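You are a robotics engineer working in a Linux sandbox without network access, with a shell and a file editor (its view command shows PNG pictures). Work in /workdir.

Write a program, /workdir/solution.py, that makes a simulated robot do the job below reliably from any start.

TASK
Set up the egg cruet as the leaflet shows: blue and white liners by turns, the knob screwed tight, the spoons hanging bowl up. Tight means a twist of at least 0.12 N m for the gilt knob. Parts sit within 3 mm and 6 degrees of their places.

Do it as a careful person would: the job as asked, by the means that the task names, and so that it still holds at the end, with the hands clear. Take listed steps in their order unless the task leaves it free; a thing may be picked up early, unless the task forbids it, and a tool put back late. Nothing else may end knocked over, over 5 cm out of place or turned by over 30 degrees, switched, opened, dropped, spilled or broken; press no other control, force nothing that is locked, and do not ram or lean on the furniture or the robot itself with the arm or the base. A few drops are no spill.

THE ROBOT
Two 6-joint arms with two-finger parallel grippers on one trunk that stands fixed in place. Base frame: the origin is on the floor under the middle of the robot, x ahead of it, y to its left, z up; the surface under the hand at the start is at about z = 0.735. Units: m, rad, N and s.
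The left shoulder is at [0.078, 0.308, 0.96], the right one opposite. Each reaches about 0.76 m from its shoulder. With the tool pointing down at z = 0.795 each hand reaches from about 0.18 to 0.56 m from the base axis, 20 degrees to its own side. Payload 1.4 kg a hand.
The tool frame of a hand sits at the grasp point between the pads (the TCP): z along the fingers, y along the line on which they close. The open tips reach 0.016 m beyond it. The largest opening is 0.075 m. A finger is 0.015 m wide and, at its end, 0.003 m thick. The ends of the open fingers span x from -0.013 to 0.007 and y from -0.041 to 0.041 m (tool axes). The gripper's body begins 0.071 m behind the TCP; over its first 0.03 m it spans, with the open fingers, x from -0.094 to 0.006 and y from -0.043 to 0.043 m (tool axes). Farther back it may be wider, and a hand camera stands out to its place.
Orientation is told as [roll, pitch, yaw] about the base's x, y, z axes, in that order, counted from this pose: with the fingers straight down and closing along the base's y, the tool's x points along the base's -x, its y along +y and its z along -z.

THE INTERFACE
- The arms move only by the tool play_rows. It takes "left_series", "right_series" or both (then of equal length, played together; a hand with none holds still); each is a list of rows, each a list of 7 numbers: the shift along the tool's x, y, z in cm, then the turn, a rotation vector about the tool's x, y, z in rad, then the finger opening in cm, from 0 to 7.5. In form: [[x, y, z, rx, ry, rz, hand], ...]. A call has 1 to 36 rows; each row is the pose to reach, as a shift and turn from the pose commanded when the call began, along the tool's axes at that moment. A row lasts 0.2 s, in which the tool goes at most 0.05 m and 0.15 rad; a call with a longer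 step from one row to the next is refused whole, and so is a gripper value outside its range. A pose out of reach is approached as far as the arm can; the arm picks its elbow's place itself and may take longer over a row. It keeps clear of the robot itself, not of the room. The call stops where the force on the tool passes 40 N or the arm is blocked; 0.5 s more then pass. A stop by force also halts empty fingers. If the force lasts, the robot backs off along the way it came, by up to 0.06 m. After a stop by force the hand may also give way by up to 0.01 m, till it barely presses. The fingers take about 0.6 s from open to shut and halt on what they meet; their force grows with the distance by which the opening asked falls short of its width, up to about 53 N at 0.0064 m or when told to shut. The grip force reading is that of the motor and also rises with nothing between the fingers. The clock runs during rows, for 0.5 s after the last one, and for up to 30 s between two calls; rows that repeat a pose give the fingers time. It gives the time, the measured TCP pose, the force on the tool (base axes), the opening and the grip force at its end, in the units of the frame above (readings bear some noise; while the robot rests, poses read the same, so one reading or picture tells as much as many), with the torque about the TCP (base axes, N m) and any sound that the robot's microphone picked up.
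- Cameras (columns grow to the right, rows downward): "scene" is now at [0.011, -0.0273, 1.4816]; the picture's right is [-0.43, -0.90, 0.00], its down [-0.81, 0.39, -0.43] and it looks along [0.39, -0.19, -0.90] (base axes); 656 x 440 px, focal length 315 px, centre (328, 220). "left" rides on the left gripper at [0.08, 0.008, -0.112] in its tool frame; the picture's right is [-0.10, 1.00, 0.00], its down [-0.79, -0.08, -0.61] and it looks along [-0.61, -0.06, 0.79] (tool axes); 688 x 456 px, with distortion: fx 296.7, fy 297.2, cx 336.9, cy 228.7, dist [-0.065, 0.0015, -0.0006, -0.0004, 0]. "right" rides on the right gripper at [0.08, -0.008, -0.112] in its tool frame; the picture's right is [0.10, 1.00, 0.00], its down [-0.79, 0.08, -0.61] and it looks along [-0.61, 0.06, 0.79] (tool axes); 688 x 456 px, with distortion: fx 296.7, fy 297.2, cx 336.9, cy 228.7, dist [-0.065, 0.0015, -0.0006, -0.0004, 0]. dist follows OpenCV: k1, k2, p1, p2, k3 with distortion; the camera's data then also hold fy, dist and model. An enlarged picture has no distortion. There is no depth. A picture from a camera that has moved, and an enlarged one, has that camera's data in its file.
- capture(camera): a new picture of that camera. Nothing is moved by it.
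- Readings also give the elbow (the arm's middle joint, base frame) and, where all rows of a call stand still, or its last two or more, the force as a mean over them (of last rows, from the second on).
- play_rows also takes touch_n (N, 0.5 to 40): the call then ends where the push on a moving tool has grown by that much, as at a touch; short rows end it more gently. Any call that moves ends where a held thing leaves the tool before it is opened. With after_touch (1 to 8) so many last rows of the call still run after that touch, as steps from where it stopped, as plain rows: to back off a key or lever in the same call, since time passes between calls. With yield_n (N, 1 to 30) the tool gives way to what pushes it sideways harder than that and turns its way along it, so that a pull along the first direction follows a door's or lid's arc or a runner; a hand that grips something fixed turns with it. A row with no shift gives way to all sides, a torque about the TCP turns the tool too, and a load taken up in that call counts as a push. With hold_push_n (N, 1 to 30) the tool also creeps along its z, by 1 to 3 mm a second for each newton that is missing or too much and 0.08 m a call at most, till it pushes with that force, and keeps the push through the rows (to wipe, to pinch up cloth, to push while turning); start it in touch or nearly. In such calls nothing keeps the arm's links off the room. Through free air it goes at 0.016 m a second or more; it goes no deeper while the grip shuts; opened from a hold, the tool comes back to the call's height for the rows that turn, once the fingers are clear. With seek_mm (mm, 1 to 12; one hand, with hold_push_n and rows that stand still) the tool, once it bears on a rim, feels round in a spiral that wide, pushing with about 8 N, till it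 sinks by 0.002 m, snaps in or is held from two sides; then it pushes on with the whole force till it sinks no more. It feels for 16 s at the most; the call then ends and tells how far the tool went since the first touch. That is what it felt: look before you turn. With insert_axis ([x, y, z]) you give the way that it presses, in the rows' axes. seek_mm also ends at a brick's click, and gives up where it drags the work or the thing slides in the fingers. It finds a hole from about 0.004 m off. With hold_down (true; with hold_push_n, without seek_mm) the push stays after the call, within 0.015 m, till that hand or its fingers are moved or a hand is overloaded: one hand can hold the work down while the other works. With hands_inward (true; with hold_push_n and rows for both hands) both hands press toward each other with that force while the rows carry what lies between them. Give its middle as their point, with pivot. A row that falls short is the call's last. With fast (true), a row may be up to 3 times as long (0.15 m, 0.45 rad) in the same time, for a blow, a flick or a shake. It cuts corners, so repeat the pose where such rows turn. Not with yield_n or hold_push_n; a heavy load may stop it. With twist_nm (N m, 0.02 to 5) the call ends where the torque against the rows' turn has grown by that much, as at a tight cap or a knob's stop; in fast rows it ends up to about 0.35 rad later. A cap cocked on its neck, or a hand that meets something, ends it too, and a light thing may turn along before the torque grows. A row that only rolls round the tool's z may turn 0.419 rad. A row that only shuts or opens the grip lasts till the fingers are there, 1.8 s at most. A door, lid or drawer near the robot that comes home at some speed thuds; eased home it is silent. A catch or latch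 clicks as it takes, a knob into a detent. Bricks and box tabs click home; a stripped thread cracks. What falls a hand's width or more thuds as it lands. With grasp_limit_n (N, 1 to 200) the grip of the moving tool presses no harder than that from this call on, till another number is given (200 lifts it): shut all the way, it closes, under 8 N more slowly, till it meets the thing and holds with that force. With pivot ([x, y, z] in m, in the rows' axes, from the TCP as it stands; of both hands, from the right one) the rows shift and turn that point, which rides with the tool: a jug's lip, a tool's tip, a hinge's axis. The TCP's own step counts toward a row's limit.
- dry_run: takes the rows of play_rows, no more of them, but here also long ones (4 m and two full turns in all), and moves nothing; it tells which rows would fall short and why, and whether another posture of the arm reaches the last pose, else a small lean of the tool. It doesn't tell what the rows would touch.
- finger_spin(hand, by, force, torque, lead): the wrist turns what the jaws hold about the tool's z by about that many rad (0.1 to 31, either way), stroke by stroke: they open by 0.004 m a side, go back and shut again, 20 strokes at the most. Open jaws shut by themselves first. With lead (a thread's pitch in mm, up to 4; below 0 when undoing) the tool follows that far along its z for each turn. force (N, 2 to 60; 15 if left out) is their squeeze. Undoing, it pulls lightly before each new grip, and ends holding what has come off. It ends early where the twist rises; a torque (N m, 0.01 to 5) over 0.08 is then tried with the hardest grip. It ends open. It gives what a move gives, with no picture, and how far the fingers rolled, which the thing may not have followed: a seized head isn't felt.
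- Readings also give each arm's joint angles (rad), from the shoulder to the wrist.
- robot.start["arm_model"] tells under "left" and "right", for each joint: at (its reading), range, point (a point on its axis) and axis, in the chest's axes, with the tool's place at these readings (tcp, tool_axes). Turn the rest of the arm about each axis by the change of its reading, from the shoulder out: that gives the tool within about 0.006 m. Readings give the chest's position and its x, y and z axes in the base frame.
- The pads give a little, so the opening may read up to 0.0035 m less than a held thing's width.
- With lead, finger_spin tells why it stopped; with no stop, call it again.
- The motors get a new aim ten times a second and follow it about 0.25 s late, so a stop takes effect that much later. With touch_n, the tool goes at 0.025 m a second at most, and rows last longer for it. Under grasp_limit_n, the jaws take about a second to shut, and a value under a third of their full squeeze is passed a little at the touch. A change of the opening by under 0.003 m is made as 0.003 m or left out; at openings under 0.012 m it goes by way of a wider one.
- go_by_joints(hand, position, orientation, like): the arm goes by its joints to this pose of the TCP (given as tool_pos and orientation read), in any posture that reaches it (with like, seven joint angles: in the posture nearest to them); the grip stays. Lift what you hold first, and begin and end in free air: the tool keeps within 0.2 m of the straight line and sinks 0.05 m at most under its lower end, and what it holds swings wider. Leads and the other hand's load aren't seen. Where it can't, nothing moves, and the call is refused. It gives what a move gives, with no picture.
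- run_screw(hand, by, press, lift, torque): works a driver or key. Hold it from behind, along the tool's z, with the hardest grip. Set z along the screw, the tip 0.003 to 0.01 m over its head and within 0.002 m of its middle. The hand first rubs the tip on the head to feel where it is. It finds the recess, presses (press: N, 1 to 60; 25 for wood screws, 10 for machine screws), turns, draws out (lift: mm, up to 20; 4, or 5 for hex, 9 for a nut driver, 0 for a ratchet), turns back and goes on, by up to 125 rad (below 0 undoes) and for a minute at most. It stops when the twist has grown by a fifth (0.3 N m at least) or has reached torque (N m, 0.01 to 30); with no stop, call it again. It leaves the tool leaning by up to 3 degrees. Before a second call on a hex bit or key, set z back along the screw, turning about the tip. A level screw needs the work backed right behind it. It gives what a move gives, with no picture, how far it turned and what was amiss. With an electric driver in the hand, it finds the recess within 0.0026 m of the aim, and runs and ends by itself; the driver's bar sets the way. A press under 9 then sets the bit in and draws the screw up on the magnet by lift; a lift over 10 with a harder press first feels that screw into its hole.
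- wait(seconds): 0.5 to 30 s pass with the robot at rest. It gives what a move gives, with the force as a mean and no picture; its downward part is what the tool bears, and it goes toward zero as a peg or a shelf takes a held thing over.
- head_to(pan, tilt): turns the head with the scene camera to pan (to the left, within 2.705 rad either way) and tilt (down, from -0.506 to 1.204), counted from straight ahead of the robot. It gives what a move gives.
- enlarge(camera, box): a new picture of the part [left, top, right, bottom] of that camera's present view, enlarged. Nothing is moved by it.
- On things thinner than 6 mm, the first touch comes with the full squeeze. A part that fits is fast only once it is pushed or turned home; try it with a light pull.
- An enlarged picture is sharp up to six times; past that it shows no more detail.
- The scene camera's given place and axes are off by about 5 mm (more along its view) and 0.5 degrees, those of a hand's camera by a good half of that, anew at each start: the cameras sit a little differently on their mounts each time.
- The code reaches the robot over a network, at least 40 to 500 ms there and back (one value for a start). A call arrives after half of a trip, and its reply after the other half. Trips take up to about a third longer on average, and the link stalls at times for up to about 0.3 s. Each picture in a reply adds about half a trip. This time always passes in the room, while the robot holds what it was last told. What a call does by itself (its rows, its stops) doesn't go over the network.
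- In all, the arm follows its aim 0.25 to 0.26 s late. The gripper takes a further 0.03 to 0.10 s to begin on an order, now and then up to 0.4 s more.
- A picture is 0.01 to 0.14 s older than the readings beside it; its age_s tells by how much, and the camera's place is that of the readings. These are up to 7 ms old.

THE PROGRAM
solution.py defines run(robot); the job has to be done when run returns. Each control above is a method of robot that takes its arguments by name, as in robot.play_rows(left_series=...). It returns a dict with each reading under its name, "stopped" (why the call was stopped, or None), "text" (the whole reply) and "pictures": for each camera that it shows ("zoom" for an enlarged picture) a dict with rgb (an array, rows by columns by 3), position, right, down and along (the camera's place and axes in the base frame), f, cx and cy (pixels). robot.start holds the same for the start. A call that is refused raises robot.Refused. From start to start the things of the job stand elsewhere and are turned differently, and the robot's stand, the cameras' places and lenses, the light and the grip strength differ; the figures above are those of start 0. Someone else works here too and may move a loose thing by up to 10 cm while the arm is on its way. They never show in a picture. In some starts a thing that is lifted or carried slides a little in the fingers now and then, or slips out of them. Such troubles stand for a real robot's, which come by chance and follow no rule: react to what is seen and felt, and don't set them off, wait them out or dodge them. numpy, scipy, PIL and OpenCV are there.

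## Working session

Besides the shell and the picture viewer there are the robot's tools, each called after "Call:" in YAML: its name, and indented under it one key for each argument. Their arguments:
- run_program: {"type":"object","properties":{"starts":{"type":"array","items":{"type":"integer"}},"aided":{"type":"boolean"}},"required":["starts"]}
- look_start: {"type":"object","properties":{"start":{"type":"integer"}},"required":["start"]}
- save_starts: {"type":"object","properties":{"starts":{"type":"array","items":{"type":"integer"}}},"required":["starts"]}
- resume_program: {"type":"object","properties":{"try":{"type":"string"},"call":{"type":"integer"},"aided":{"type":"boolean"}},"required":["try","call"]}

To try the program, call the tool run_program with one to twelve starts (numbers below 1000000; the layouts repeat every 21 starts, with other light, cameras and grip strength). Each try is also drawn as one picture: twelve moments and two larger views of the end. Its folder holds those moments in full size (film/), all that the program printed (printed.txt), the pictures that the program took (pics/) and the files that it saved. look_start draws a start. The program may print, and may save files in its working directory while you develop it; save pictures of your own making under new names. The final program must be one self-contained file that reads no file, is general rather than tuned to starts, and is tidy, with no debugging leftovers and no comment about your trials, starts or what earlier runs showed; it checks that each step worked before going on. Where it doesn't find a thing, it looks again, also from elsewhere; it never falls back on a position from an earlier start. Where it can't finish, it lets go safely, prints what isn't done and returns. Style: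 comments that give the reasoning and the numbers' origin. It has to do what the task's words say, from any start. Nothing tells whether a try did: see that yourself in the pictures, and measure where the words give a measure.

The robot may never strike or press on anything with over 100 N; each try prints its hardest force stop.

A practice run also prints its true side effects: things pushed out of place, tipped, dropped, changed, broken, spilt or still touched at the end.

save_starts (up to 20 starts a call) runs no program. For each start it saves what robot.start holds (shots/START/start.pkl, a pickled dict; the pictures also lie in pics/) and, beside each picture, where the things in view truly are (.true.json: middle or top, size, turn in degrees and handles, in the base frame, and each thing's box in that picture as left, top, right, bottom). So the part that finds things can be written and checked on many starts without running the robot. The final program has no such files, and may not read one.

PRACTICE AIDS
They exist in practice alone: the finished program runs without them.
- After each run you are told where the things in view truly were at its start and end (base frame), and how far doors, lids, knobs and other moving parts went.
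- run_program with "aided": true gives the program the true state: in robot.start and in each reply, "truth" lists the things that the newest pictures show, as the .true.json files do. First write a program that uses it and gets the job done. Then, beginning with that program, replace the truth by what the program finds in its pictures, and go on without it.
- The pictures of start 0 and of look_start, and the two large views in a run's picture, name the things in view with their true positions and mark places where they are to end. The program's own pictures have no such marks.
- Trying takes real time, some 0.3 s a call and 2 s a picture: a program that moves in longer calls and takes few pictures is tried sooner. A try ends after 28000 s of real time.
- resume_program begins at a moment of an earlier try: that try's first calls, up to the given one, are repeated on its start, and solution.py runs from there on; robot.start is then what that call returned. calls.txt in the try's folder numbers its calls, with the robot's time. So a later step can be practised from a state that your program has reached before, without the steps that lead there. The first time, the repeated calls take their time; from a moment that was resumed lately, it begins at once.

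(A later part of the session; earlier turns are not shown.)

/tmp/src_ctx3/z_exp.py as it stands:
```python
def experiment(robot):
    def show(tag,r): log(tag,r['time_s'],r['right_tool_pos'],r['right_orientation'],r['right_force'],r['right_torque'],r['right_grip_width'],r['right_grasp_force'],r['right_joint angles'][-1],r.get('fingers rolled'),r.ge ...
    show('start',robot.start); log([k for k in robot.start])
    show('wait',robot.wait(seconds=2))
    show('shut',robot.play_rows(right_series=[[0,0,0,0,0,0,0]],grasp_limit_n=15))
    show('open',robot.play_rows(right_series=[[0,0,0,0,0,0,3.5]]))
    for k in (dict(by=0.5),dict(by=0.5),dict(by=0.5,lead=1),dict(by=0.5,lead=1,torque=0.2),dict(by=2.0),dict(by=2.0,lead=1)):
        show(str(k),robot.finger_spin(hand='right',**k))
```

Call:
run_program:
  starts: [8,6,1]

```text
start 8: the program ran to its end; ended at 350 s after 186 calls; force stops 0; side effects: cruet knob is still touched; picture: runs/027_start8/film.png
truly, at the start (base frame, m): silver egg cup middle [0.312, 0.132, 0.764], turned 90.0 degrees; blue china liner middle [0.378, 0.136, 0.76], turned -22.0 degrees; silver egg cup middle [0.547, -0.147, 0.764], turned -65.0 degrees; white china liner middle [0.435, 0.214, 0.76], turned -168.0 degrees; silver egg cup middle [0.298, 0.212, 0.764], turned 53.0 degrees; blue china liner middle [0.364, 0.317, 0.76], turned 25.0 degrees; silver egg cup middle [0.256, -0.31, 0.764], turned 71.0 degrees; white china liner middle [0.364, -0.228, 0.76], turned -6.0 degrees; silver egg cup middle [0.284, 0.336, 0.764], turned 117.0 degrees; blue china liner middle [0.34, -0.292, 0.76], turned 60.0 degrees; silver egg cup middle [0.348, -0.373, 0.764], turned 151.0 degrees; white china liner middle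 [0.442, -0.364, 0.76], turned -84.0 degrees; spoon ring middle [0.485, -0.263, 0.752], turned -90.0 degrees; egg spoon middle [0.499, 0.057, 0.798], turned -90.0 degrees; egg spoon middle [0.499, 0.107, 0.798], turned -90.0 degrees; egg spoon middle [0.499, 0.157, 0.798], turned -90.0 degrees
truly, at the end (base frame, m): silver egg cup middle [0.312, 0.132, 0.764], turned 90.0 degrees; blue china liner middle [0.378, 0.136, 0.76], turned -22.0 degrees; silver egg cup middle [0.547, -0.147, 0.764], turned -65.0 degrees; white china liner middle [0.435, 0.214, 0.76], turned -168.0 degrees; silver egg cup middle [0.298, 0.212, 0.764], turned 53.0 degrees; blue china liner middle [0.364, 0.317, 0.76], turned 25.0 degrees; silver egg cup middle [0.256, -0.31, 0.764], turned 71.0 degrees; white china liner middle [0.364, -0.228, 0.76], turned -6.0 degrees; silver egg cup middle [0.284, 0.336, 0.764], turned 117.0 degrees; blue china liner middle [0.34, -0.292, 0.76], turned 60.0 degrees; silver egg cup middle [0.348, -0.373, 0.764], turned 151.0 degrees; white china liner middle [0.442, -0.364, 0.76], turned -84.0 degrees; spoon ring middle [0.37, -0.053, 0.852], turned -30.0 degrees; egg spoon middle [0.499, 0.057, 0.798], turned -90.0 degrees; egg spoon middle [0.499, 0.107, 0.798], turned -90.0 degrees; egg spoon middle [0.499, 0.157, 0.798], turned -90.0 degrees
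Trying again: the knob has turned in the fingers.
seats)) if self.troubles < 2 else self.put_down(arm)
           ~~~~~~~~~^^^^^^^^^^^^^^^^^^^^^^^^^^^^^^^^^
  File "solution.py", line 2158, in seat
    above = shifted(goal, (place.entry + 0.018) * UP)
                           ^^^^^^^^^^^
AttributeError: 'NoneType' object has no attribute 'entry'

start 6: the program ran to its end; ended at 2005 s after 970 calls; force stops 0; side effects: egg liner on the floor; egg cup on the floor; egg liner on the floor; picture: runs/027_start6/film.png
truly, at the start (base frame, m): silver egg cup middle [0.437, 0.245, 0.764], turned 168.0 degrees; blue china liner middle [0.385, 0.139, 0.76], turned 169.0 degrees; silver egg cup middle [0.45, -0.239, 0.764], turned 127.0 degrees; white china liner middle [0.35, 0.218, 0.76], turned -91.0 degrees; silver egg cup middle [0.285, 0.199, 0.764], turned -90.0 degrees; blue china liner middle [0.446, 0.319, 0.76], turned -44.0 degrees; silver egg cup middle [0.257, -0.312, 0.764], turned 135.0 degrees; white china liner middle [0.353, -0.203, 0.76], turned 135.0 degrees; silver egg cup middle [0.3, 0.306, 0.764], turned -33.0 degrees; blue china liner middle [0.375, -0.305, 0.76], turned -90.0 degrees; silver egg cup middle [0.258, -0.385, 0.764], turned 79.0 degrees; white china liner middle [0.375, -0.387, 0.76], turned -90.0 degrees; spoon ring middle [0.553, -0.355, 0.752], turned 159.0 degrees; egg spoon middle [0.499, 0.057, 0.798], turned -90.0 degrees; egg spoon middle [0.499, 0.107, 0.798], turned -90.0 degrees; egg spoon middle [0.499, 0.157, 0.798], turned -90.0 degrees
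truly, at the end (base frame, m): silver egg cup middle [0.437, 0.244, 0.764], turned 169.0 degrees; blue china liner middle [0.385, 0.138, 0.76], turned 169.0 degrees; silver egg cup middle [0.523, -0.36, 0.764], turned 179.0 degrees; white china liner middle [0.35, 0.217, 0.76], turned -90.0 degrees; silver egg cup middle [0.285, 0.198, 0.764], turned -90.0 degrees; blue china liner middle [0.446, 0.318, 0.76], turned -44.0 degrees; silver egg cup middle [0.245, -0.281, 0.764], turned 162.0 degrees; white china liner middle [0.363, -0.582, 0.752], turned 33.0 degrees; silver egg cup middle [0.3, 0.305, 0.764], turned -33.0 degrees; blue china liner middle [0.216, -0.541, 0.019], turned 41.0 degrees; silver egg cup middle [-0.259, -0.591, 0.021], turned -155.0 degrees; white china liner middle [0.143, -0.527, 0.019], turned -31.0 degrees; spoon ring middle [0.326, -0.374, 0.852], turned -88.0 degrees; egg spoon middle [0.499, 0.057, 0.798], turned -90.0 degrees; egg spoon middle [0.499, 0.107, 0.798], turned -90.0 degrees; egg spoon middle [0.499, 0.157, 0.798], turned -90.0 degrees
Trying again: the fingers met something on their way down to the knob.
Trying again: the left hand can't make out the stand.
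Trying again: the knob has slipped out of the fingers.
Trying again: no knob is to be seen.
Trying again: no knob is to be seen.
Trying again: no knob is to be seen.
Trying again: no knob is to be seen.
Trying again: no knob is to be seen.
Trying again: no knob is to be seen.
Trying again: no knob is to be seen.
   ~~~~~~~~~~~~~~~~^^^^^^^
  File "solution.py", line 1895, in move_a_part
    plan = self.planner.next_move(seats, 0.3 * max(self.troubles - 1, 0))
  File "solution.py", line 1504, in next_move
    raise NotFound(f"no {seats[0].shape.name} is to be seen")
<run_path>.NotFound: no knob is to be seen

start 1: the program ran to its end; ended at 1473 s after 673 calls; force stops 0; side effects: cruet knob is still touched; picture: runs/027_start1/film.png
truly, at the start (base frame, m): silver egg cup middle [0.499, 0.264, 0.764], turned 17.0 degrees; blue china liner middle [0.455, 0.177, 0.76], turned 12.0 degrees; silver egg cup middle [0.316, -0.187, 0.764], turned 43.0 degrees; white china liner middle [0.425, 0.249, 0.76], turned -90.0 degrees; silver egg cup middle [0.603, 0.118, 0.764], turned -69.0 degrees; blue china liner middle [0.357, 0.391, 0.76], turned 97.0 degrees; silver egg cup middle [0.641, -0.045, 0.756], turned 52.0 degrees; white china liner middle [0.425, -0.173, 0.76], turned -90.0 degrees; silver egg cup middle [0.349, 0.267, 0.764], turned -25.0 degrees; blue china liner middle [0.379, -0.266, 0.76], turned 120.0 degrees; silver egg cup middle [0.269, -0.264, 0.76], turned 1.0 degrees; white china liner middle [0.463, -0.311, 0.76], turned -6.0 degrees; spoon ring middle [0.535, -0.213, 0.752], turned -90.0 degrees; egg spoon middle [0.549, 0.107, 0.798], turned -90.0 degrees; egg spoon middle [0.549, 0.157, 0.798], turned -90.0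 degrees; egg spoon middle [0.549, 0.207, 0.798], turned -90.0 degrees
truly, at the end (base frame, m): silver egg cup middle [0.499, 0.264, 0.764], turned 17.0 degrees; blue china liner middle [0.45, 0.183, 0.76], turned 19.0 degrees; silver egg cup middle [0.316, -0.187, 0.764], turned 43.0 degrees; white china liner middle [0.428, 0.256, 0.76], turned -89.0 degrees; silver egg cup middle [0.603, 0.118, 0.764], turned -69.0 degrees; blue china liner middle [0.357, 0.391, 0.76], turned 97.0 degrees; silver egg cup middle [0.641, -0.045, 0.756], turned 52.0 degrees; white china liner middle [0.425, -0.173, 0.76], turned -90.0 degrees; silver egg cup middle [0.348, 0.269, 0.764], turned -28.0 degrees; blue china liner middle [0.379, -0.266, 0.76], turned 119.0 degrees; silver egg cup middle [0.269, -0.264, 0.76], turned 1.0 degrees; white china liner middle [0.463, -0.311, 0.76], turned -6.0 degrees; spoon ring middle [0.411, 0.005, 0.855], turned 4.0 degrees; egg spoon middle [0.549, 0.107, 0.798], turned -90.0 degrees; egg spoon middle [0.552, 0.155, 0.798], turned -112.0 degrees; egg spoon middle [0.552, 0.208, 0.798], turned -69.0 degrees
Trying again: the knob has turned in the fingers.
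Trying again: the knob has turned in the fingers.
Trying again: the knob is not where it was.
Trying again: the left hand can't make out the stand.
Trying again: the left hand can't make out the ring.
Trying again: the left hand can't make out the stand.
Trying again: the left hand can't make out the stand.
Trying again: the left hand can't make out the stand.
Trying again: the left hand can't make out the stand.
Trying again: the left hand can't make out the stand.
Trying again: the left hand can't make out the stand.
Trying again: the left hand can't make out the stand.
Trying again: the left hand can't make out the stand.
Trying again: the left hand can't make out the stand.
^^^^^^^^^^^^^^^^^^^^^^^^^^^^^^^^^^^^^^^^^^^^^^^^^^^^^^^^^^^^^^^^^^^^^^^^^^^^^^^^^^^^
                 lambda: self.tight)
                 ^^^^^^^^^^^^^^^^^^^
  File "solution.py", line 1997, in persist
    raise Trouble("it does not get any further")
<run_path>.Trouble: it does not get any further
```

```bash
cd /workdir && ls && ls runs | tail -20 && cat src/z_exp.py && wc -l src/*.py
```

```text
__pycache__
ba.pkl
ba.py
ba2.py
ba3.py
base.py
brief.py
dev.py
dims.py
ed.py
emu.py
fake.py
feas.py
fr.py
gm.py
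grid.py
ids.py
kcal.py
kin.py
kmap.py
lag.pkl
mk.sh
mont.py
pics
prof.py
rec.pkl
rec.py
runs
seg.sh
sh.py
shots
shots.pkl
solution.py
src
start0
t1.py
t10.py
t11.py
t12.py
t13.py
t14.py
t15.py
t16.py
t17.py
t18.py
t19.py
t2.py
t20.py
t21.py
t22.py
t23.py
t24.py
t3.py
t30.py
t31.py
t32.py
t33.py
t34.py
t35.py
t36.py
t37.py
t38.py
t39.py
t4.py
t40.py
t5.py
t6.py
t7.py
t8.py
t9.py
tab.py
vis.py
z_exp_screw.py
022_start4
023_start12
023_start14
023_start3
023_start4
024_start12
024_start14
024_start3
024_start4
025_start0
025_start1
025_start2
025_start5
026_start1
026_start2
026_start6
026_start8
027_start1
027_start6
027_start8
def experiment(robot):
    job = Job(robot)
    job.prepare(); job.fill(STEPS[2])
    def seat(self, arm, places):
        place, goal = self.best_goal(arm, places)
        above = shifted(goal, (place.entry + 0.018) * UP)
        arm.travel(above @ inv(arm.load.pose), self.planner.terrain())
        helper = self.call_helper(arm, place.entry + 0.02)
        for k, (a, b) in enumerate([(0, 0), (-1, 0), (-2, 0), (-3, 0), (1, 0), (2, 0), (-1, 1.5), (-1, -1.5), (-4, 0), (0, 2.5), (0, -2.5), (-1.5, 0), (3, 0), (0, 0), (2, 2), (-1.5, 0)]):
            u = unit((goal - arm.tool @ arm.mount)[:3, 3] * [1, 1, 0]); B = np.array([u, np.cross(UP, u), UP])
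            tool = self.line_up(arm, helper, place, shifted(goal, b * MM * B[1]), a * MM); true = shifted(tool, -a * MM * u - b * MM * B[1])
            at = lambda: '%s' % (B @ (arm.tool @ arm.load.pose - true @ arm.load.pose)[:3, 3] * 1000).round(1)
            txt = 'X %d aside %s %s lined %s' % (k, a, b, at())
            for j in range(3):
                left = arm.lower(shifted(tool, -1.5 * MM * UP)); txt += ' > %s F%.0f' % (at(), arm.reply[arm.side + '_force'][2])
                if left < 4.5 * MM: break
            else:
                r = robot.play_rows(**{arm.side + '_series': [[0.0] * 7] * 2}, hold_push_n=6, seek_mm=5, insert_axis=[float(x) for x in -arm.tool[2, :3]])
                arm.read(r); arm.aim, arm.lead = arm.q, 0.0; txt += ' SEEK %s' % at(); log(r['text'][:900])
            log(txt)
            arm.rise((above - arm.tool @ arm.load.pose)[2, 3])
        raise SystemExit
    Job.seat = seat
    try: job.screw_on(STEPS[3])
    except SystemExit: pass
   174 src/a_core.py
   245 src/b_shapes.py
   286 src/c_vision.py
   377 src/d_survey.py
   245 src/e_arm.py
   208 src/f_plan.py
   507 src/g_job.py
   110 src/z_dev.py
    25 src/z_exp.py
  2177 total
```

```bash
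cd /workdir && cat src/g_job.py
```

```text
# ---------------------------------------------------------------- the job

def parking_pose(arm):
    """Beside its own shoulder, where the arm hides nothing of the table from the head."""
    return pose([0.12, 0.53 * arm.way, 0.97], leaning(1.3 * arm.way, 0.1))


class Job:
    PATIENCE = 8  # troubles in a row after which the job is given up

    def __init__(self, robot):
        self.robot, self.scene = robot, Scene(robot)
        self.arms = [Arm(robot, side) for side in ("left", "right")]
        self.planner = Planner(self.scene, self.arms)
        self.troubles, self.tight = 0, False
        self.sought = Counter()  # the parts that the hands have looked for in vain

    # ------------------------------------------------------------ seeing from the hand
    # The hand's place is sure to a few mm only. So each picture is also searched for the stand or the
    # rack. That gives `drift`, which takes poses from the scene to where this hand sees them.

    def hiding(self, arm, drift, *without):
        return arm.solids + [(solid, drift @ T) for solid, T in solids(self.scene.things, *without)]

    def sight_host(self, arm, view, host, window, others=()):
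        """The drift of the stand or the rack, with all that is on it."""
        shape, rest = self.scene.whole(host)
        tilt = min(0.07, 4 * window)
        guesses = host.pose @ spun(np.arange(-int(tilt / 0.03), int(tilt / 0.03) + 1) * 0.03)
        match = locate(view, shape, guesses, (window, window, 0.6 * window), doubt(window / 2, tilt),
                       rest + arm.solids + list(others))
        if match.score < LIKELY:
            raise Trouble(f"the {arm.side} hand can't make out the {host.shape.name}")
        return match.pose @ inv(host.pose)

    def sight_loose(self, arm, thing):
        """Where a part seems to be from the hand that hovers over it. The head has placed it to a
        cm. A spoon is too thin to tell its distance, so its tip is placed by the rack."""
        shape = thing.shape
        view = arm.look(carry(thing.pose, shape.cloud[::20]), 0.05 if thing.host else 0.025)
        drift, window, spread = np.eye(4), (0.018, 0.018, 0.012), doubt(0.008, 0.04)
        if thing.host:
            drift = self.sight_host(arm, view, thing.host, 0.015)
            window, spread = [3 * MM] * 3, doubt(1 * MM, [0.03, 0.03, 0.15])
        elif thing.inspected:
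            window, spread = (0.012, 0.012, 0.005), doubt(3 * MM, 0.04)
        match = locate_part(view, shape, [drift @ thing.pose], window, spread, self.hiding(arm, drift, thing))
        if match.score < LIKELY:
            self.scene.things.remove(thing)
            raise Trouble(f"the {shape.name} is not where it was")
        return match.pose

    def sight_load(self, arm, own, side=None):
        """How the part sits in the fingers, by the hand's own sight and perhaps one from the side. The
        pads keep it centred, but it may slide along them or swing about their middle; a wide search
        has to match clearly better to be believed."""
        shape, T = arm.load.shape, arm.tool @ arm.load.pose
        axes, pad = arm.tool[:3, :3], carry(arm.tool, PAD)
        tight = doubt([1.5 * MM, 0.7 * MM, 1.5 * MM], [0.02, 0.05, 0.03], axes, T[:3, 3] - pad)
        loose = doubt([4 * MM, 1 * MM, 4 * MM], [0.03, 0.1, 0.05], axes, T[:3, 3] - pad)
        firm = fit([own], shape, T, 2 * MM, T, tight)
        swings = [swung(T, pad, a * DEG * axes[:, 1]) for a in range(-24, 25, 2 if shape is SPOON else 4)]
        slid = locate_part(own[0], shape, swings, [8 * MM] * 3, loose, own[1])
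        match = slid if slid.score > firm.score + 0.08 else firm
        if match.score < 0.25:
            raise Trouble(f"the {shape.name} can't be made out in the fingers")
        if side:
            both = fit_across(own, side, shape, match.pose, loose)
            match = both if both.score > 0.17 else match  # a finger may be in the way
        arm.load.pose = inv(arm.tool) @ match.pose

    def look_at_stand(self, arm, shape, T, others=()):
        """A picture of a part at T and of the stand round about it, and the stand's drift."""
        marks = carry(self.scene.stand.pose, polar(0.09, np.arange(12) * 30 * DEG))
        view = arm.look(np.vstack([marks[flat(marks - T[:3, 3]) < 0.11], carry(T, shape.cloud[::20])]), 0.015)
        return view, self.sight_host(arm, view, self.scene.stand, 0.008, shape.at(T) + list(others))

    def sight_ring(self, arm, drift, others):
        """The seated ring has a mm or so and some degrees of play. Gives its pose as the hand sees it."""
        ring, spoons = self.scene.seated(RING)[0], self.scene.seated(SPOON)
        view = arm.look(carry(drift @ ring.pose, RING.cloud[::20]), 0.005)
        match = locate_seated_ring(view, drift @ ring.pose, [Thing(SPOON, drift @ spoon.pose) for spoon in spoons],
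                                   self.hiding(arm, drift, ring, *spoons) + others)
        if match.score < LIKELY:
            raise Trouble(f"the {arm.side} hand can't make out the ring")
        return match.pose

    def sight_seat(self, arm, helper, goal):
        """Looks at the held part and its seat together, and gives `goal` as this hand sees it. The
        helper's picture is tied to this hand's by the stand, and then by the ring's middle."""
        shape, T, side = arm.load.shape, arm.tool @ arm.load.pose, None
        view, drift = self.look_at_stand(arm, shape, T)
        by_ring = shape in (KNOB, SPOON)
        ring = self.sight_ring(arm, drift, shape.at(T)) if by_ring else None
        if helper:
            seen = self.look_at_stand(helper, shape, T, arm.solids)[1]
            tie = drift @ inv(seen)
            if by_ring:
                seen = tie @ self.sight_ring(helper, seen, shape.at(T) + arm.solids)
                tie = shifted(tie, (ring - seen)[:3, 3])
            closer = helper.look(carry(inv(tie) @ T, shape.cloud[::20]), 0.01)
            closer.camera = tie @ closer.camera
            side = closer, self.hiding(arm, drift) + helper.solids
        self.sight_load(arm, (view, self.hiding(arm, drift)), side)
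        goal = drift @ goal
        if shape is SPOON:
            self.scene.turn_ring(inv(drift) @ ring)
            holes = carry(ring, [place[:3, 3] + 5 * MM * UP for place in HOLE_PLACES])
            return shifted(goal, min(holes - carry(goal, mouth(shape)), key=flat))
        return goal

    # ------------------------------------------------------------ finding the hand by the stand

    def viewpoints(self, arm, middle, slants, distances):
        """Tool poses, clear of all things, from which the camera sees `middle` at these slants from
        the upright, between or beyond the fingertips."""
        poses = []
        for heading, pitch, slant, far in product(np.arange(24) * 15 * DEG, range(0, 51, 10), slants, distances):
            if 8 < slant - pitch < 38:
                R = leaning(heading, pitch * DEG)
                eye = middle + far * polar(-np.sin(slant * DEG), heading, np.cos(slant * DEG))
                poses.append(pose(eye - R @ arm.mount[:3, 3], R))
        poses = np.array(poses)
        q, reserve = arm.chain.inverse(poses)
        poses = poses[(reserve > 0.01) & (np.abs(q[:, 5]) < 2) & (poses[:, 2, 3] > self.scene.middle[2] + 0.09)]
        return poses[self.planner.terrain_for(arm).room(poses, hand_cloud(75)) > 0.027]

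    def varied_viewpoints(self, arm, middle, count, by_posture=False):
        """Places of the camera, or postures, as unlike as may be; the highest comes first, since the
        hand's place may still be unsure."""
        poses = self.viewpoints(arm, middle, (35, 45, 55), (0.27, 0.31, 0.35))
        traits = unit((poses @ arm.mount)[:, :3, 3] - middle)
        if by_posture:
            traits = arm.chain.inverse(poses)[0] * [1, 1, 1, 1, 1, 0.4]
        chosen = list(np.argsort(poses[:, 2, 3])[-1:])
        while len(chosen) < min(count, len(poses)):
            chosen.append(np.argmax(np.linalg.norm(traits[:, None] - traits[chosen], axis=2).min(1)))
        return poses[chosen]

    def can_share(self, arm, helper, goal, depth):
        """Asks the robot whether the helper can go to its goal, and the arm then sink by `depth` beside
        it with a cm to spare."""
        way = helper.route(goal, self.planner.terrain_for(helper))
        way = way[np.linspace(0, len(way) - 1, 16).astype(int)]
        nearer = 0.01 * unit((goal - arm.tool)[:3, 3] * [1, 1, 0])
        work = arm.chain.inverse([shifted(arm.aimed, nearer + z * UP) for z in np.linspace(0.02, -depth, 6)])[0]
        reply = self.robot.dry_run(**{arm.side + "_series": arm.rows([*[arm.aim] * len(way), *work]),
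                                      helper.side + "_series": helper.rows([*way, *[way[-1]] * len(work)])})
        return "fall short" not in reply["text"]

    def call_helper(self, arm, depth):
        """Brings the other hand, on its own side of this one, to where its camera sees the held part
        across this hand's line of sight. Gives that arm, or None if there is no such place."""
        helper, T = self.arms[arm is self.arms[0]], arm.tool @ arm.load.pose
        helper.opening, middle = 0.075, carry(T, 0.5 * arm.load.shape.middle)
        poses = self.viewpoints(helper, middle, (50, 60, 70), (0.28, 0.31, 0.35, 0.39, 0.43, 0.48))
        wrist, elbow = carry(arm.tool, WRIST), np.array(arm.reply[arm.side + "_elbow"])
        limb = cKDTree(np.vstack([along(arm.tool[:3, 3], wrist, 0.02), along(wrist, elbow, 0.02)]))
        wrists = (poses @ pose(WRIST))[:, :3, 3]
        gaps = limb.query(np.linspace(poses[:, :3, 3], wrists, 8))[0].min(0)
        sights = (poses @ helper.mount)[:, :3, 3] - middle
        across = np.abs(unit(sights) @ arm.tool[:3, 1])
        merit = across / np.linalg.norm(sights, axis=1) ** 0.5
        merit *= (across > 0.35) & ((wrists - wrist)[:, 1] * helper.way > 0.15) & (gaps > 0.135)
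        while merit.any():
            best = np.argmax(merit)
            with suppress(Trouble):
                if self.can_share(arm, helper, poses[best], depth):
                    break
            merit *= gaps > gaps[best] + 0.01
        else:
            return None
        helper.travel(poses[best], self.planner.terrain_for(helper))
        return helper

    def calibrate(self, arm):
        """Looks at the stand from several sides. The same pictures show the fingertips, which tell
        where the camera sits on the hand."""
        stand, views = self.scene.stand, []
        marks = carry(stand.pose, polar(0.078, np.arange(3) * 120 * DEG, 0.02))
        for goal in self.varied_viewpoints(arm, stand.pose[:3, 3] + 0.02 * UP, 4, by_posture=True):
            arm.travel(goal, self.planner.terrain())
            tips = carry(arm.tool, box((-0.02, 0.01), (-0.045, 0.045), (0.016,)))
            window = 0.02 if views else 0.04
            views.append(arm.look(np.vstack([around(stand.pose, 0.105), tips]), window))
            arm.calibrate(carry(self.sight_host(arm, views[-1], stand, window), marks), marks)
        if not views:
            raise Trouble(f"the {arm.side} hand can't get a view of the stand")
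        for view in views:
            view.camera = arm.mount
        lines, shifts = finger_lines(arm.width), lattice(1.5 * MM, 9 * MM, 9 * MM, 10 * MM)
        scores = sum(view.scan(lines, np.eye(4), shifts, 1.5 * MM) for view in views)
        fingers = fit([(view, []) for view in views], lines, pose(shifts[np.argmax(scores)]),
                      2 * MM, np.eye(4), doubt(4 * MM, 0.002))
        arm.seen_tcp = carry(inv(arm.mount), fingers.pose[:3, 3])
        arm.calibrate()

    def inspect(self, thing):
        """The head can't tell how the small knob rests, nor always a fallen part from a stray pattern. So
        a hand looks at it from three sides."""
        arm, shape, sights = self.arms[int(thing.middle[1] < 0)], thing.shape, []
        arm.opening = 0.075
        for goal in self.varied_viewpoints(arm, thing.middle, 3):
            arm.travel(goal, self.planner.terrain())
            view = arm.look(carry(thing.pose, shape.cloud[::20]), 0.03)
            sights.append((view, self.hiding(arm, np.eye(4), thing)))
        ways = [shifted(T, thing.middle - carry(T, shape.middle))
                for fallen in (False, True) for T in ways_to_rest(shape, fallen)]
        match = locate_all_round(sights, shape, [thing.pose] + ways) if sights else None
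        if not match or match.score < least_score(shape):
            self.scene.things.remove(thing)
            self.scene.mirages.append(thing)
            raise Trouble(f"the {shape.name} is not where it seemed to be")
        thing.pose, thing.score, thing.inspected = match.pose, 0.0, True

    def look_round(self):
        """Searches with the hands' cameras, from several sides, for what the head does not find."""
        self.sought = Counter()
        for arm in self.arms:
            arm.opening = 0.075
            for middle in self.scene.middle + [[0.08, 0.27 * arm.way, 0], [0.05, 0, 0]]:
                for goal in self.varied_viewpoints(arm, middle, 3):
                    arm.travel(goal, self.planner.terrain())
                    view = arm.look(around(pose(middle), 0.2))
                    self.scene.search(view, arm.look, middle, (0.2, 0.2), arm.solids)
                    self.scene.search(view, arm.look, self.scene.stand.pose[:3, 3], (0.1, 0.1), arm.solids)
                    if not self.scene.missing():
                        return
            self.park(arm)
        self.sought, self.scene.mirages = self.scene.missing(), []

    # ------------------------------------------------------------ taking and setting down

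    def take(self, plan):
        """Hovers, looks, comes down, grips and lifts the part clear."""
        arm, thing, shape, handling = plan.arm, plan.thing, plan.thing.shape, HANDLING[plan.thing.shape]
        depth = self.planner.place_of(thing).entry
        arm.opening = max(handling.widths) + JAW_PLAY
        arm.travel(shifted(thing.pose @ plan.grip, HOVER * UP), self.planner.terrain())
        seen = self.sight_loose(arm, thing)
        grasp = aligned(seen, thing.pose) @ plan.grip
        arm.sink(shifted(grasp, 0.5 * HOVER * UP))
        if arm.lower(grasp) > 6 * MM:
            raise Trouble(f"the fingers met something on their way down to the {shape.name}")
        arm.jaws(0, grasp_limit_n=handling.squeeze)
        self.scene.things.remove(thing)
        if not any(0.5 * width < arm.width < width + 4 * MM for width in handling.widths):
            raise Trouble(f"the {shape.name} is not between the fingers")
        held = inv(arm.tool) @ seen
        if shape is SPOON and arm.width < 7 * MM:  # the bowl has turned into line with the pads
            held = held @ spun(wrap(np.arctan2(held[1, 1], held[1, 0]), np.pi))[0]
        held[1, 3] -= carry(held @ plan.grip, PAD)[1]  # the jaws have centred it
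        arm.load, arm.load_width = Thing(shape, held), arm.width
        arm.rise(depth + 0.02, 0.005)

    def best_goal(self, arm, places):
        """The place and the part's pose there that suit the hand best as it now holds the part."""
        options = []
        for place in places:
            goals = place.pose @ TURNS
            costs = HANDLING[arm.load.shape].setting[0] + pose_costs(
                arm, arm.width, goals @ inv(arm.load.pose), place.entry, self.planner.terrain_at(place.pose), 0)
            options += [(cost, place, goal) for cost, goal in zip(costs, goals) if np.isfinite(cost)]
        return min(options, key=lambda option: option[0])[1:] if options else (None, None)

    def line_up(self, arm, helper, place, goal, aside):
        """Brings the part to 4 mm over the seat's mouth, by two looks at both of them; `aside` shifts
        it along the line of sight. Gives the tool's pose with the part seated."""
        for gap in (10 * MM, 6 * MM):
            target = self.sight_seat(arm, helper, goal)
            target = shifted(target, aside * unit((target - arm.tool @ arm.mount)[:3, 3] * [1, 1, 0]))
            tool = target @ inv(arm.load.pose)
            if np.linalg.norm(difference(tool, arm.tool)[3:]) > 12 * DEG:
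                raise Trouble(f"the {arm.load.shape.name} has turned in the fingers")
            arm.sink(shifted(tool, (place.entry + gap) * UP), 0.003)
        for gap in (5 * MM, 4 * MM):  # the joints' friction leaves a miss that they can read
            if flat((arm.tool @ arm.load.pose - target)[:3, 3]) > 0.8 * MM:
                arm.sink(shifted(tool, (place.entry + gap) * UP), 0.003)
        return tool

    def insert(self, arm, helper, place, goal, aside):
        """One try to bring the part home, and 1.5 mm beyond so that it bears. A spoon first goes in by
        10 mm only, and the cameras make sure that its stem is in the hole. At the end it is led to
        where the hole belongs, which draws the ring back if that has turned."""
        tool, depth = self.line_up(arm, helper, place, goal, aside), min(place.entry, 20 * MM)
        if arm.load.shape is SPOON:
            if arm.lower(shifted(tool, (place.entry - 10 * MM) * UP)) > 6 * MM:
                return False
            target = self.sight_seat(arm, helper, goal)
            if flat(carry(inv(arm.tool @ arm.load.pose) @ target, mouth(SPOON))) > 4 * MM:
                return False
            tool = target @ inv(arm.load.pose)
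        home = arm.lower(shifted(tool, -1.5 * MM * UP)) - 1.5 * MM < max(0.5 * depth, 4 * MM)
        if home and arm.load.shape is SPOON and abs(self.scene.play) > 2 * DEG:
            back = self.scene.stand.pose @ place.seat.place - self.scene.pose_on(place.seat)
            arm.sink(shifted(tool, 1.3 * back[:3, 3]), 0.002)
        return home

    def seat(self, arm, places):
        """Sets the held part on one of the seats and sees that it sits. The knob and the spoons fit too
        closely for one camera, and any part that has missed its seat gets the second one too."""
        shape, (place, goal) = arm.load.shape, self.best_goal(arm, places)
        if place is None:
            raise Trouble(f"the {shape.name} is held so that it can't be brought to its place")
        above = shifted(goal, (place.entry + 0.018) * UP)
        self.scene.tried.append(place.seat)
        arm.travel(above @ inv(arm.load.pose), self.planner.terrain())
        helper = None
        for k, aside in enumerate(np.array([0, 0, 2.5, -2.5]) * MM):  # pictures tell distance worst
            if not helper and (k or shape in (KNOB, SPOON)):
                helper = self.call_helper(arm, place.entry + 0.02)
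            if self.insert(arm, helper, place, goal, aside):
                break
            arm.rise((above - arm.tool @ arm.load.pose)[2, 3])
        else:
            raise Trouble(f"the {shape.name} does not go onto its seat")
        self.let_go(arm)
        view, drift = self.look_at_stand(arm, shape, goal)
        if shape is SPOON:
            self.scene.turn_ring(inv(drift) @ self.sight_ring(arm, drift, shape.at(drift @ goal)))
        match = locate_seated(view, shape, drift @ aligned(self.scene.pose_on(place.seat), goal),
                              self.hiding(arm, drift))
        if match.score < 0.3 or not self.scene.enter(place.seat, inv(drift) @ match.pose):
            raise Trouble(f"the {shape.name} does not sit as it should")

    def put_down(self, arm, places=()):
        """Sets the held part on the mat, where the next survey finds it. If it can't be laid flat, it
        is set down as slanted as the hand allows."""
        place, goal = self.best_goal(arm, places)
        for tilt in np.array([90, 70, 50, 30]) * DEG:
            if place is None:
                place, goal = self.best_goal(arm, self.planner.spare_places(arm.load.shape, tilt))
        if place is None:
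            raise Trouble(f"the {arm.load.shape.name} can't be put down anywhere")
        arm.travel(shifted(goal @ inv(arm.load.pose), 0.025 * UP), self.planner.terrain())
        with suppress(Trouble):  # if it can't be made out, the mat is still felt
            view = arm.look(carry(arm.tool @ arm.load.pose, arm.load.shape.cloud[::20]), 0.015)
            self.sight_load(arm, (view, arm.solids))
        arm.lower(shifted(goal @ inv(arm.load.pose), -3 * MM * UP))
        self.let_go(arm)

    def let_go(self, arm):
        arm.load = None
        arm.jaws(max(arm.width + JAW_PLAY, arm.opening))
        arm.rise(HOVER)

    def move_a_part(self, seats):
        """A part that a trouble has left in a hand gets one more try, and is then taken anew."""
        for arm in self.arms:
            if arm.load:
                seats = [seat for seat in seats if seat.shape is arm.load.shape]
                return self.seat(arm, self.planner.places(seats)) if self.troubles < 2 else self.put_down(arm)
        if self.scene.missing() - self.sought:  # a part that isn't seen may get knocked over
            return self.look_round()
        for thing in self.scene.loose(*(seat.shape for seat in seats)):
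            if not thing.inspected and (thing.shape is KNOB or tilt_of(thing.pose) > 30 * DEG):
                return self.inspect(thing)
        plan = self.planner.next_move(seats, 0.3 * max(self.troubles - 1, 0))
        self.take(plan)
        (self.seat if plan.place.seat else self.put_down)(plan.arm, [plan.place])

    # ------------------------------------------------------------ screwing

    def grip_knob(self, arm, knob, grip):
        """Looks how high the knob is now and takes hold of it, so lightly that the pads slip at little
        over 0.1 N m. Gives its pose as the hand sees it."""
        view, drift = self.look_at_stand(arm, KNOB, knob.pose)
        match = locate_on_post(view, drift @ knob.pose, self.hiding(arm, drift, knob))
        if match.score > LIKELY:
            knob.pose = shifted(knob.pose, (inv(drift) @ match.pose - knob.pose)[2, 3] * UP)
        if arm.lower(drift @ knob.pose @ grip) > 6 * MM:
            raise Trouble("the fingers met something on their way down to the knob")
        arm.jaws(0, grasp_limit_n=12)
        if arm.width < 0.7 * KNOB_WIDTH:
            self.scene.things.remove(knob)
            raise Trouble("the knob is not on the post")
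        return drift @ knob.pose

    def draw_tight(self, arm, axis, grip):
        """Turns on in steps of 7 degrees; the grip limits the twist by slipping, and gets firmer only
        while that is too small. 0.12 N m are asked for. The joints' friction adds up to 0.07 to the
        reading and now and then more, so two readings in a row have to show enough."""
        squeeze, enough = 22, 0
        for k in range(6):
            arm.jaws(0, grasp_limit_n=squeeze)
            arm.swing(axis, grip, -7 * DEG * (k + np.array([0.5, 1])))
            twist = self.robot.wait(seconds=1)[arm.side + "_torque"][2]
            enough = enough + 1 if twist > 0.19 else 0
            if enough == 2:
                return True
            squeeze += 5 * (0.08 < twist < 0.24)
        return False

    def tighten(self):
        """Runs the knob down its six turns (6 mm) of thread, stroke by stroke, and draws it tight where
        the twist rises. Higher up such a rise is the wrist's friction or a crossed thread."""
        knob = self.scene.seated(KNOB)[0]
        arm, grip, sweep = self.planner.stroke(knob)
        arm.opening = KNOB_WIDTH + JAW_PLAY
        arm.travel(shifted(knob.pose @ grip, HOVER * UP), self.planner.terrain())
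        met, turned, depths = False, 0.0, []
        while turned < 9 * 2 * np.pi and not self.tight:
            axis = self.grip_knob(arm, knob, grip)
            depths.append((self.scene.pose_on(knob.seat) - knob.pose)[2, 3])
            if np.median(depths[-3:]) > 3 * MM and (met or turned > 7 * 2 * np.pi):
                met, self.tight = False, self.draw_tight(arm, axis, grip)
            else:
                met = bool(arm.swing(axis, grip, np.linspace(0, -sweep, 30), twist_nm=0.1))
            angle = wrap(yaw_of(inv(axis) @ arm.tool @ inv(grip)) + np.pi / 2) - np.pi / 2
            turned += max(-angle, 1.0)
            arm.jaws(KNOB_WIDTH + JAW_PLAY)
            if not self.tight:
                arm.swing(axis, grip, np.linspace(angle, 0, 30))
        arm.rise(HOVER)
        if not self.tight:
            raise Trouble("the knob does not get tight")

    # ------------------------------------------------------------ the whole

    def park(self, arm):
        """Gets the hand out of the head's sight. After a trouble it first comes straight up and clear."""
        if np.linalg.norm(difference(arm.aimed, parking_pose(arm))) < 0.15:
            return
        if self.troubles and arm.load:
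            points = carry(arm.tool @ arm.load.pose, arm.load.shape.cloud)
            arm.rise(self.planner.terrain().depth(points) + 0.02)
        elif self.troubles:
            self.let_go(arm)
        arm.travel(parking_pose(arm), self.planner.terrain_for(arm))

    def park_both(self):
        """The arm that came last leaves first; if it can't, the other one makes way."""
        earlier, later = sorted(self.arms, key=lambda arm: arm.came_at)
        with suppress(Trouble):
            self.park(later)
        self.park(earlier)
        self.park(later)

    def persist(self, action, done, limit=30):
        """Repeats the action, each time after a fresh look over the table, until it is done."""
        lost = False
        for _ in range(limit):
            try:
                if lost:
                    lost = False
                    self.look_round()
                self.park_both()
                if self.scene.rack:
                    self.scene.in_hand = [arm.load.shape for arm in self.arms if arm.load]
                    self.scene.survey()
                if done():
                    return
                action()
                self.troubles = 0
            except (Trouble, self.robot.Refused) as trouble:
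                self.troubles, lost = self.troubles + 1, isinstance(trouble, NotFound)
                if self.troubles >= self.PATIENCE:
                    raise
                print(f"Trying again: {trouble}.")
        raise Trouble("it does not get any further")

    def fill(self, seats):
        self.persist(lambda: self.move_a_part(self.scene.open_seats(seats)),
                     lambda: not self.scene.open_seats(seats))

    def screw_on(self, seats):
        """Should the knob come off its thread, it is set on again."""
        self.persist(lambda: self.move_a_part(seats) if self.scene.open_seats(seats) else self.tighten(),
                     lambda: self.tight)

    def prepare(self):
        self.persist(self.scene.find_fixtures, lambda: self.scene.rack)
        for arm in self.arms:
            self.persist(lambda: self.calibrate(arm), lambda: arm.seen_tcp is not None)

    def give_up(self, reason):
        """Puts down what is held, clears the hands away and tells what is left to do."""
        for arm in self.arms:
            with suppress(Trouble, self.robot.Refused):
                if arm.load:
                    self.put_down(arm)
            with suppress(Trouble, self.robot.Refused):
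                self.park(arm)
        left = Counter(seat.shape.name for seat in self.scene.open_seats(SEATS))
        print(f"Not finished: {reason}.")
        print("Not in place:", ", ".join(f"{count} x {name}" for name, count in left.items()) or "nothing")
        if not self.tight:
            print("The knob is not screwed tight.")

    def run(self):
        cups, liners, ring, knob, spoons = STEPS
        try:
            self.prepare()
            for seats in (cups, liners, ring):
                self.fill(seats)
            self.screw_on(knob)
            self.fill(spoons)
        except (Trouble, self.robot.Refused) as trouble:
            self.give_up(trouble)
        else:
            print("The cruet is set up.")


def run(robot):
    Job(robot).run()
```

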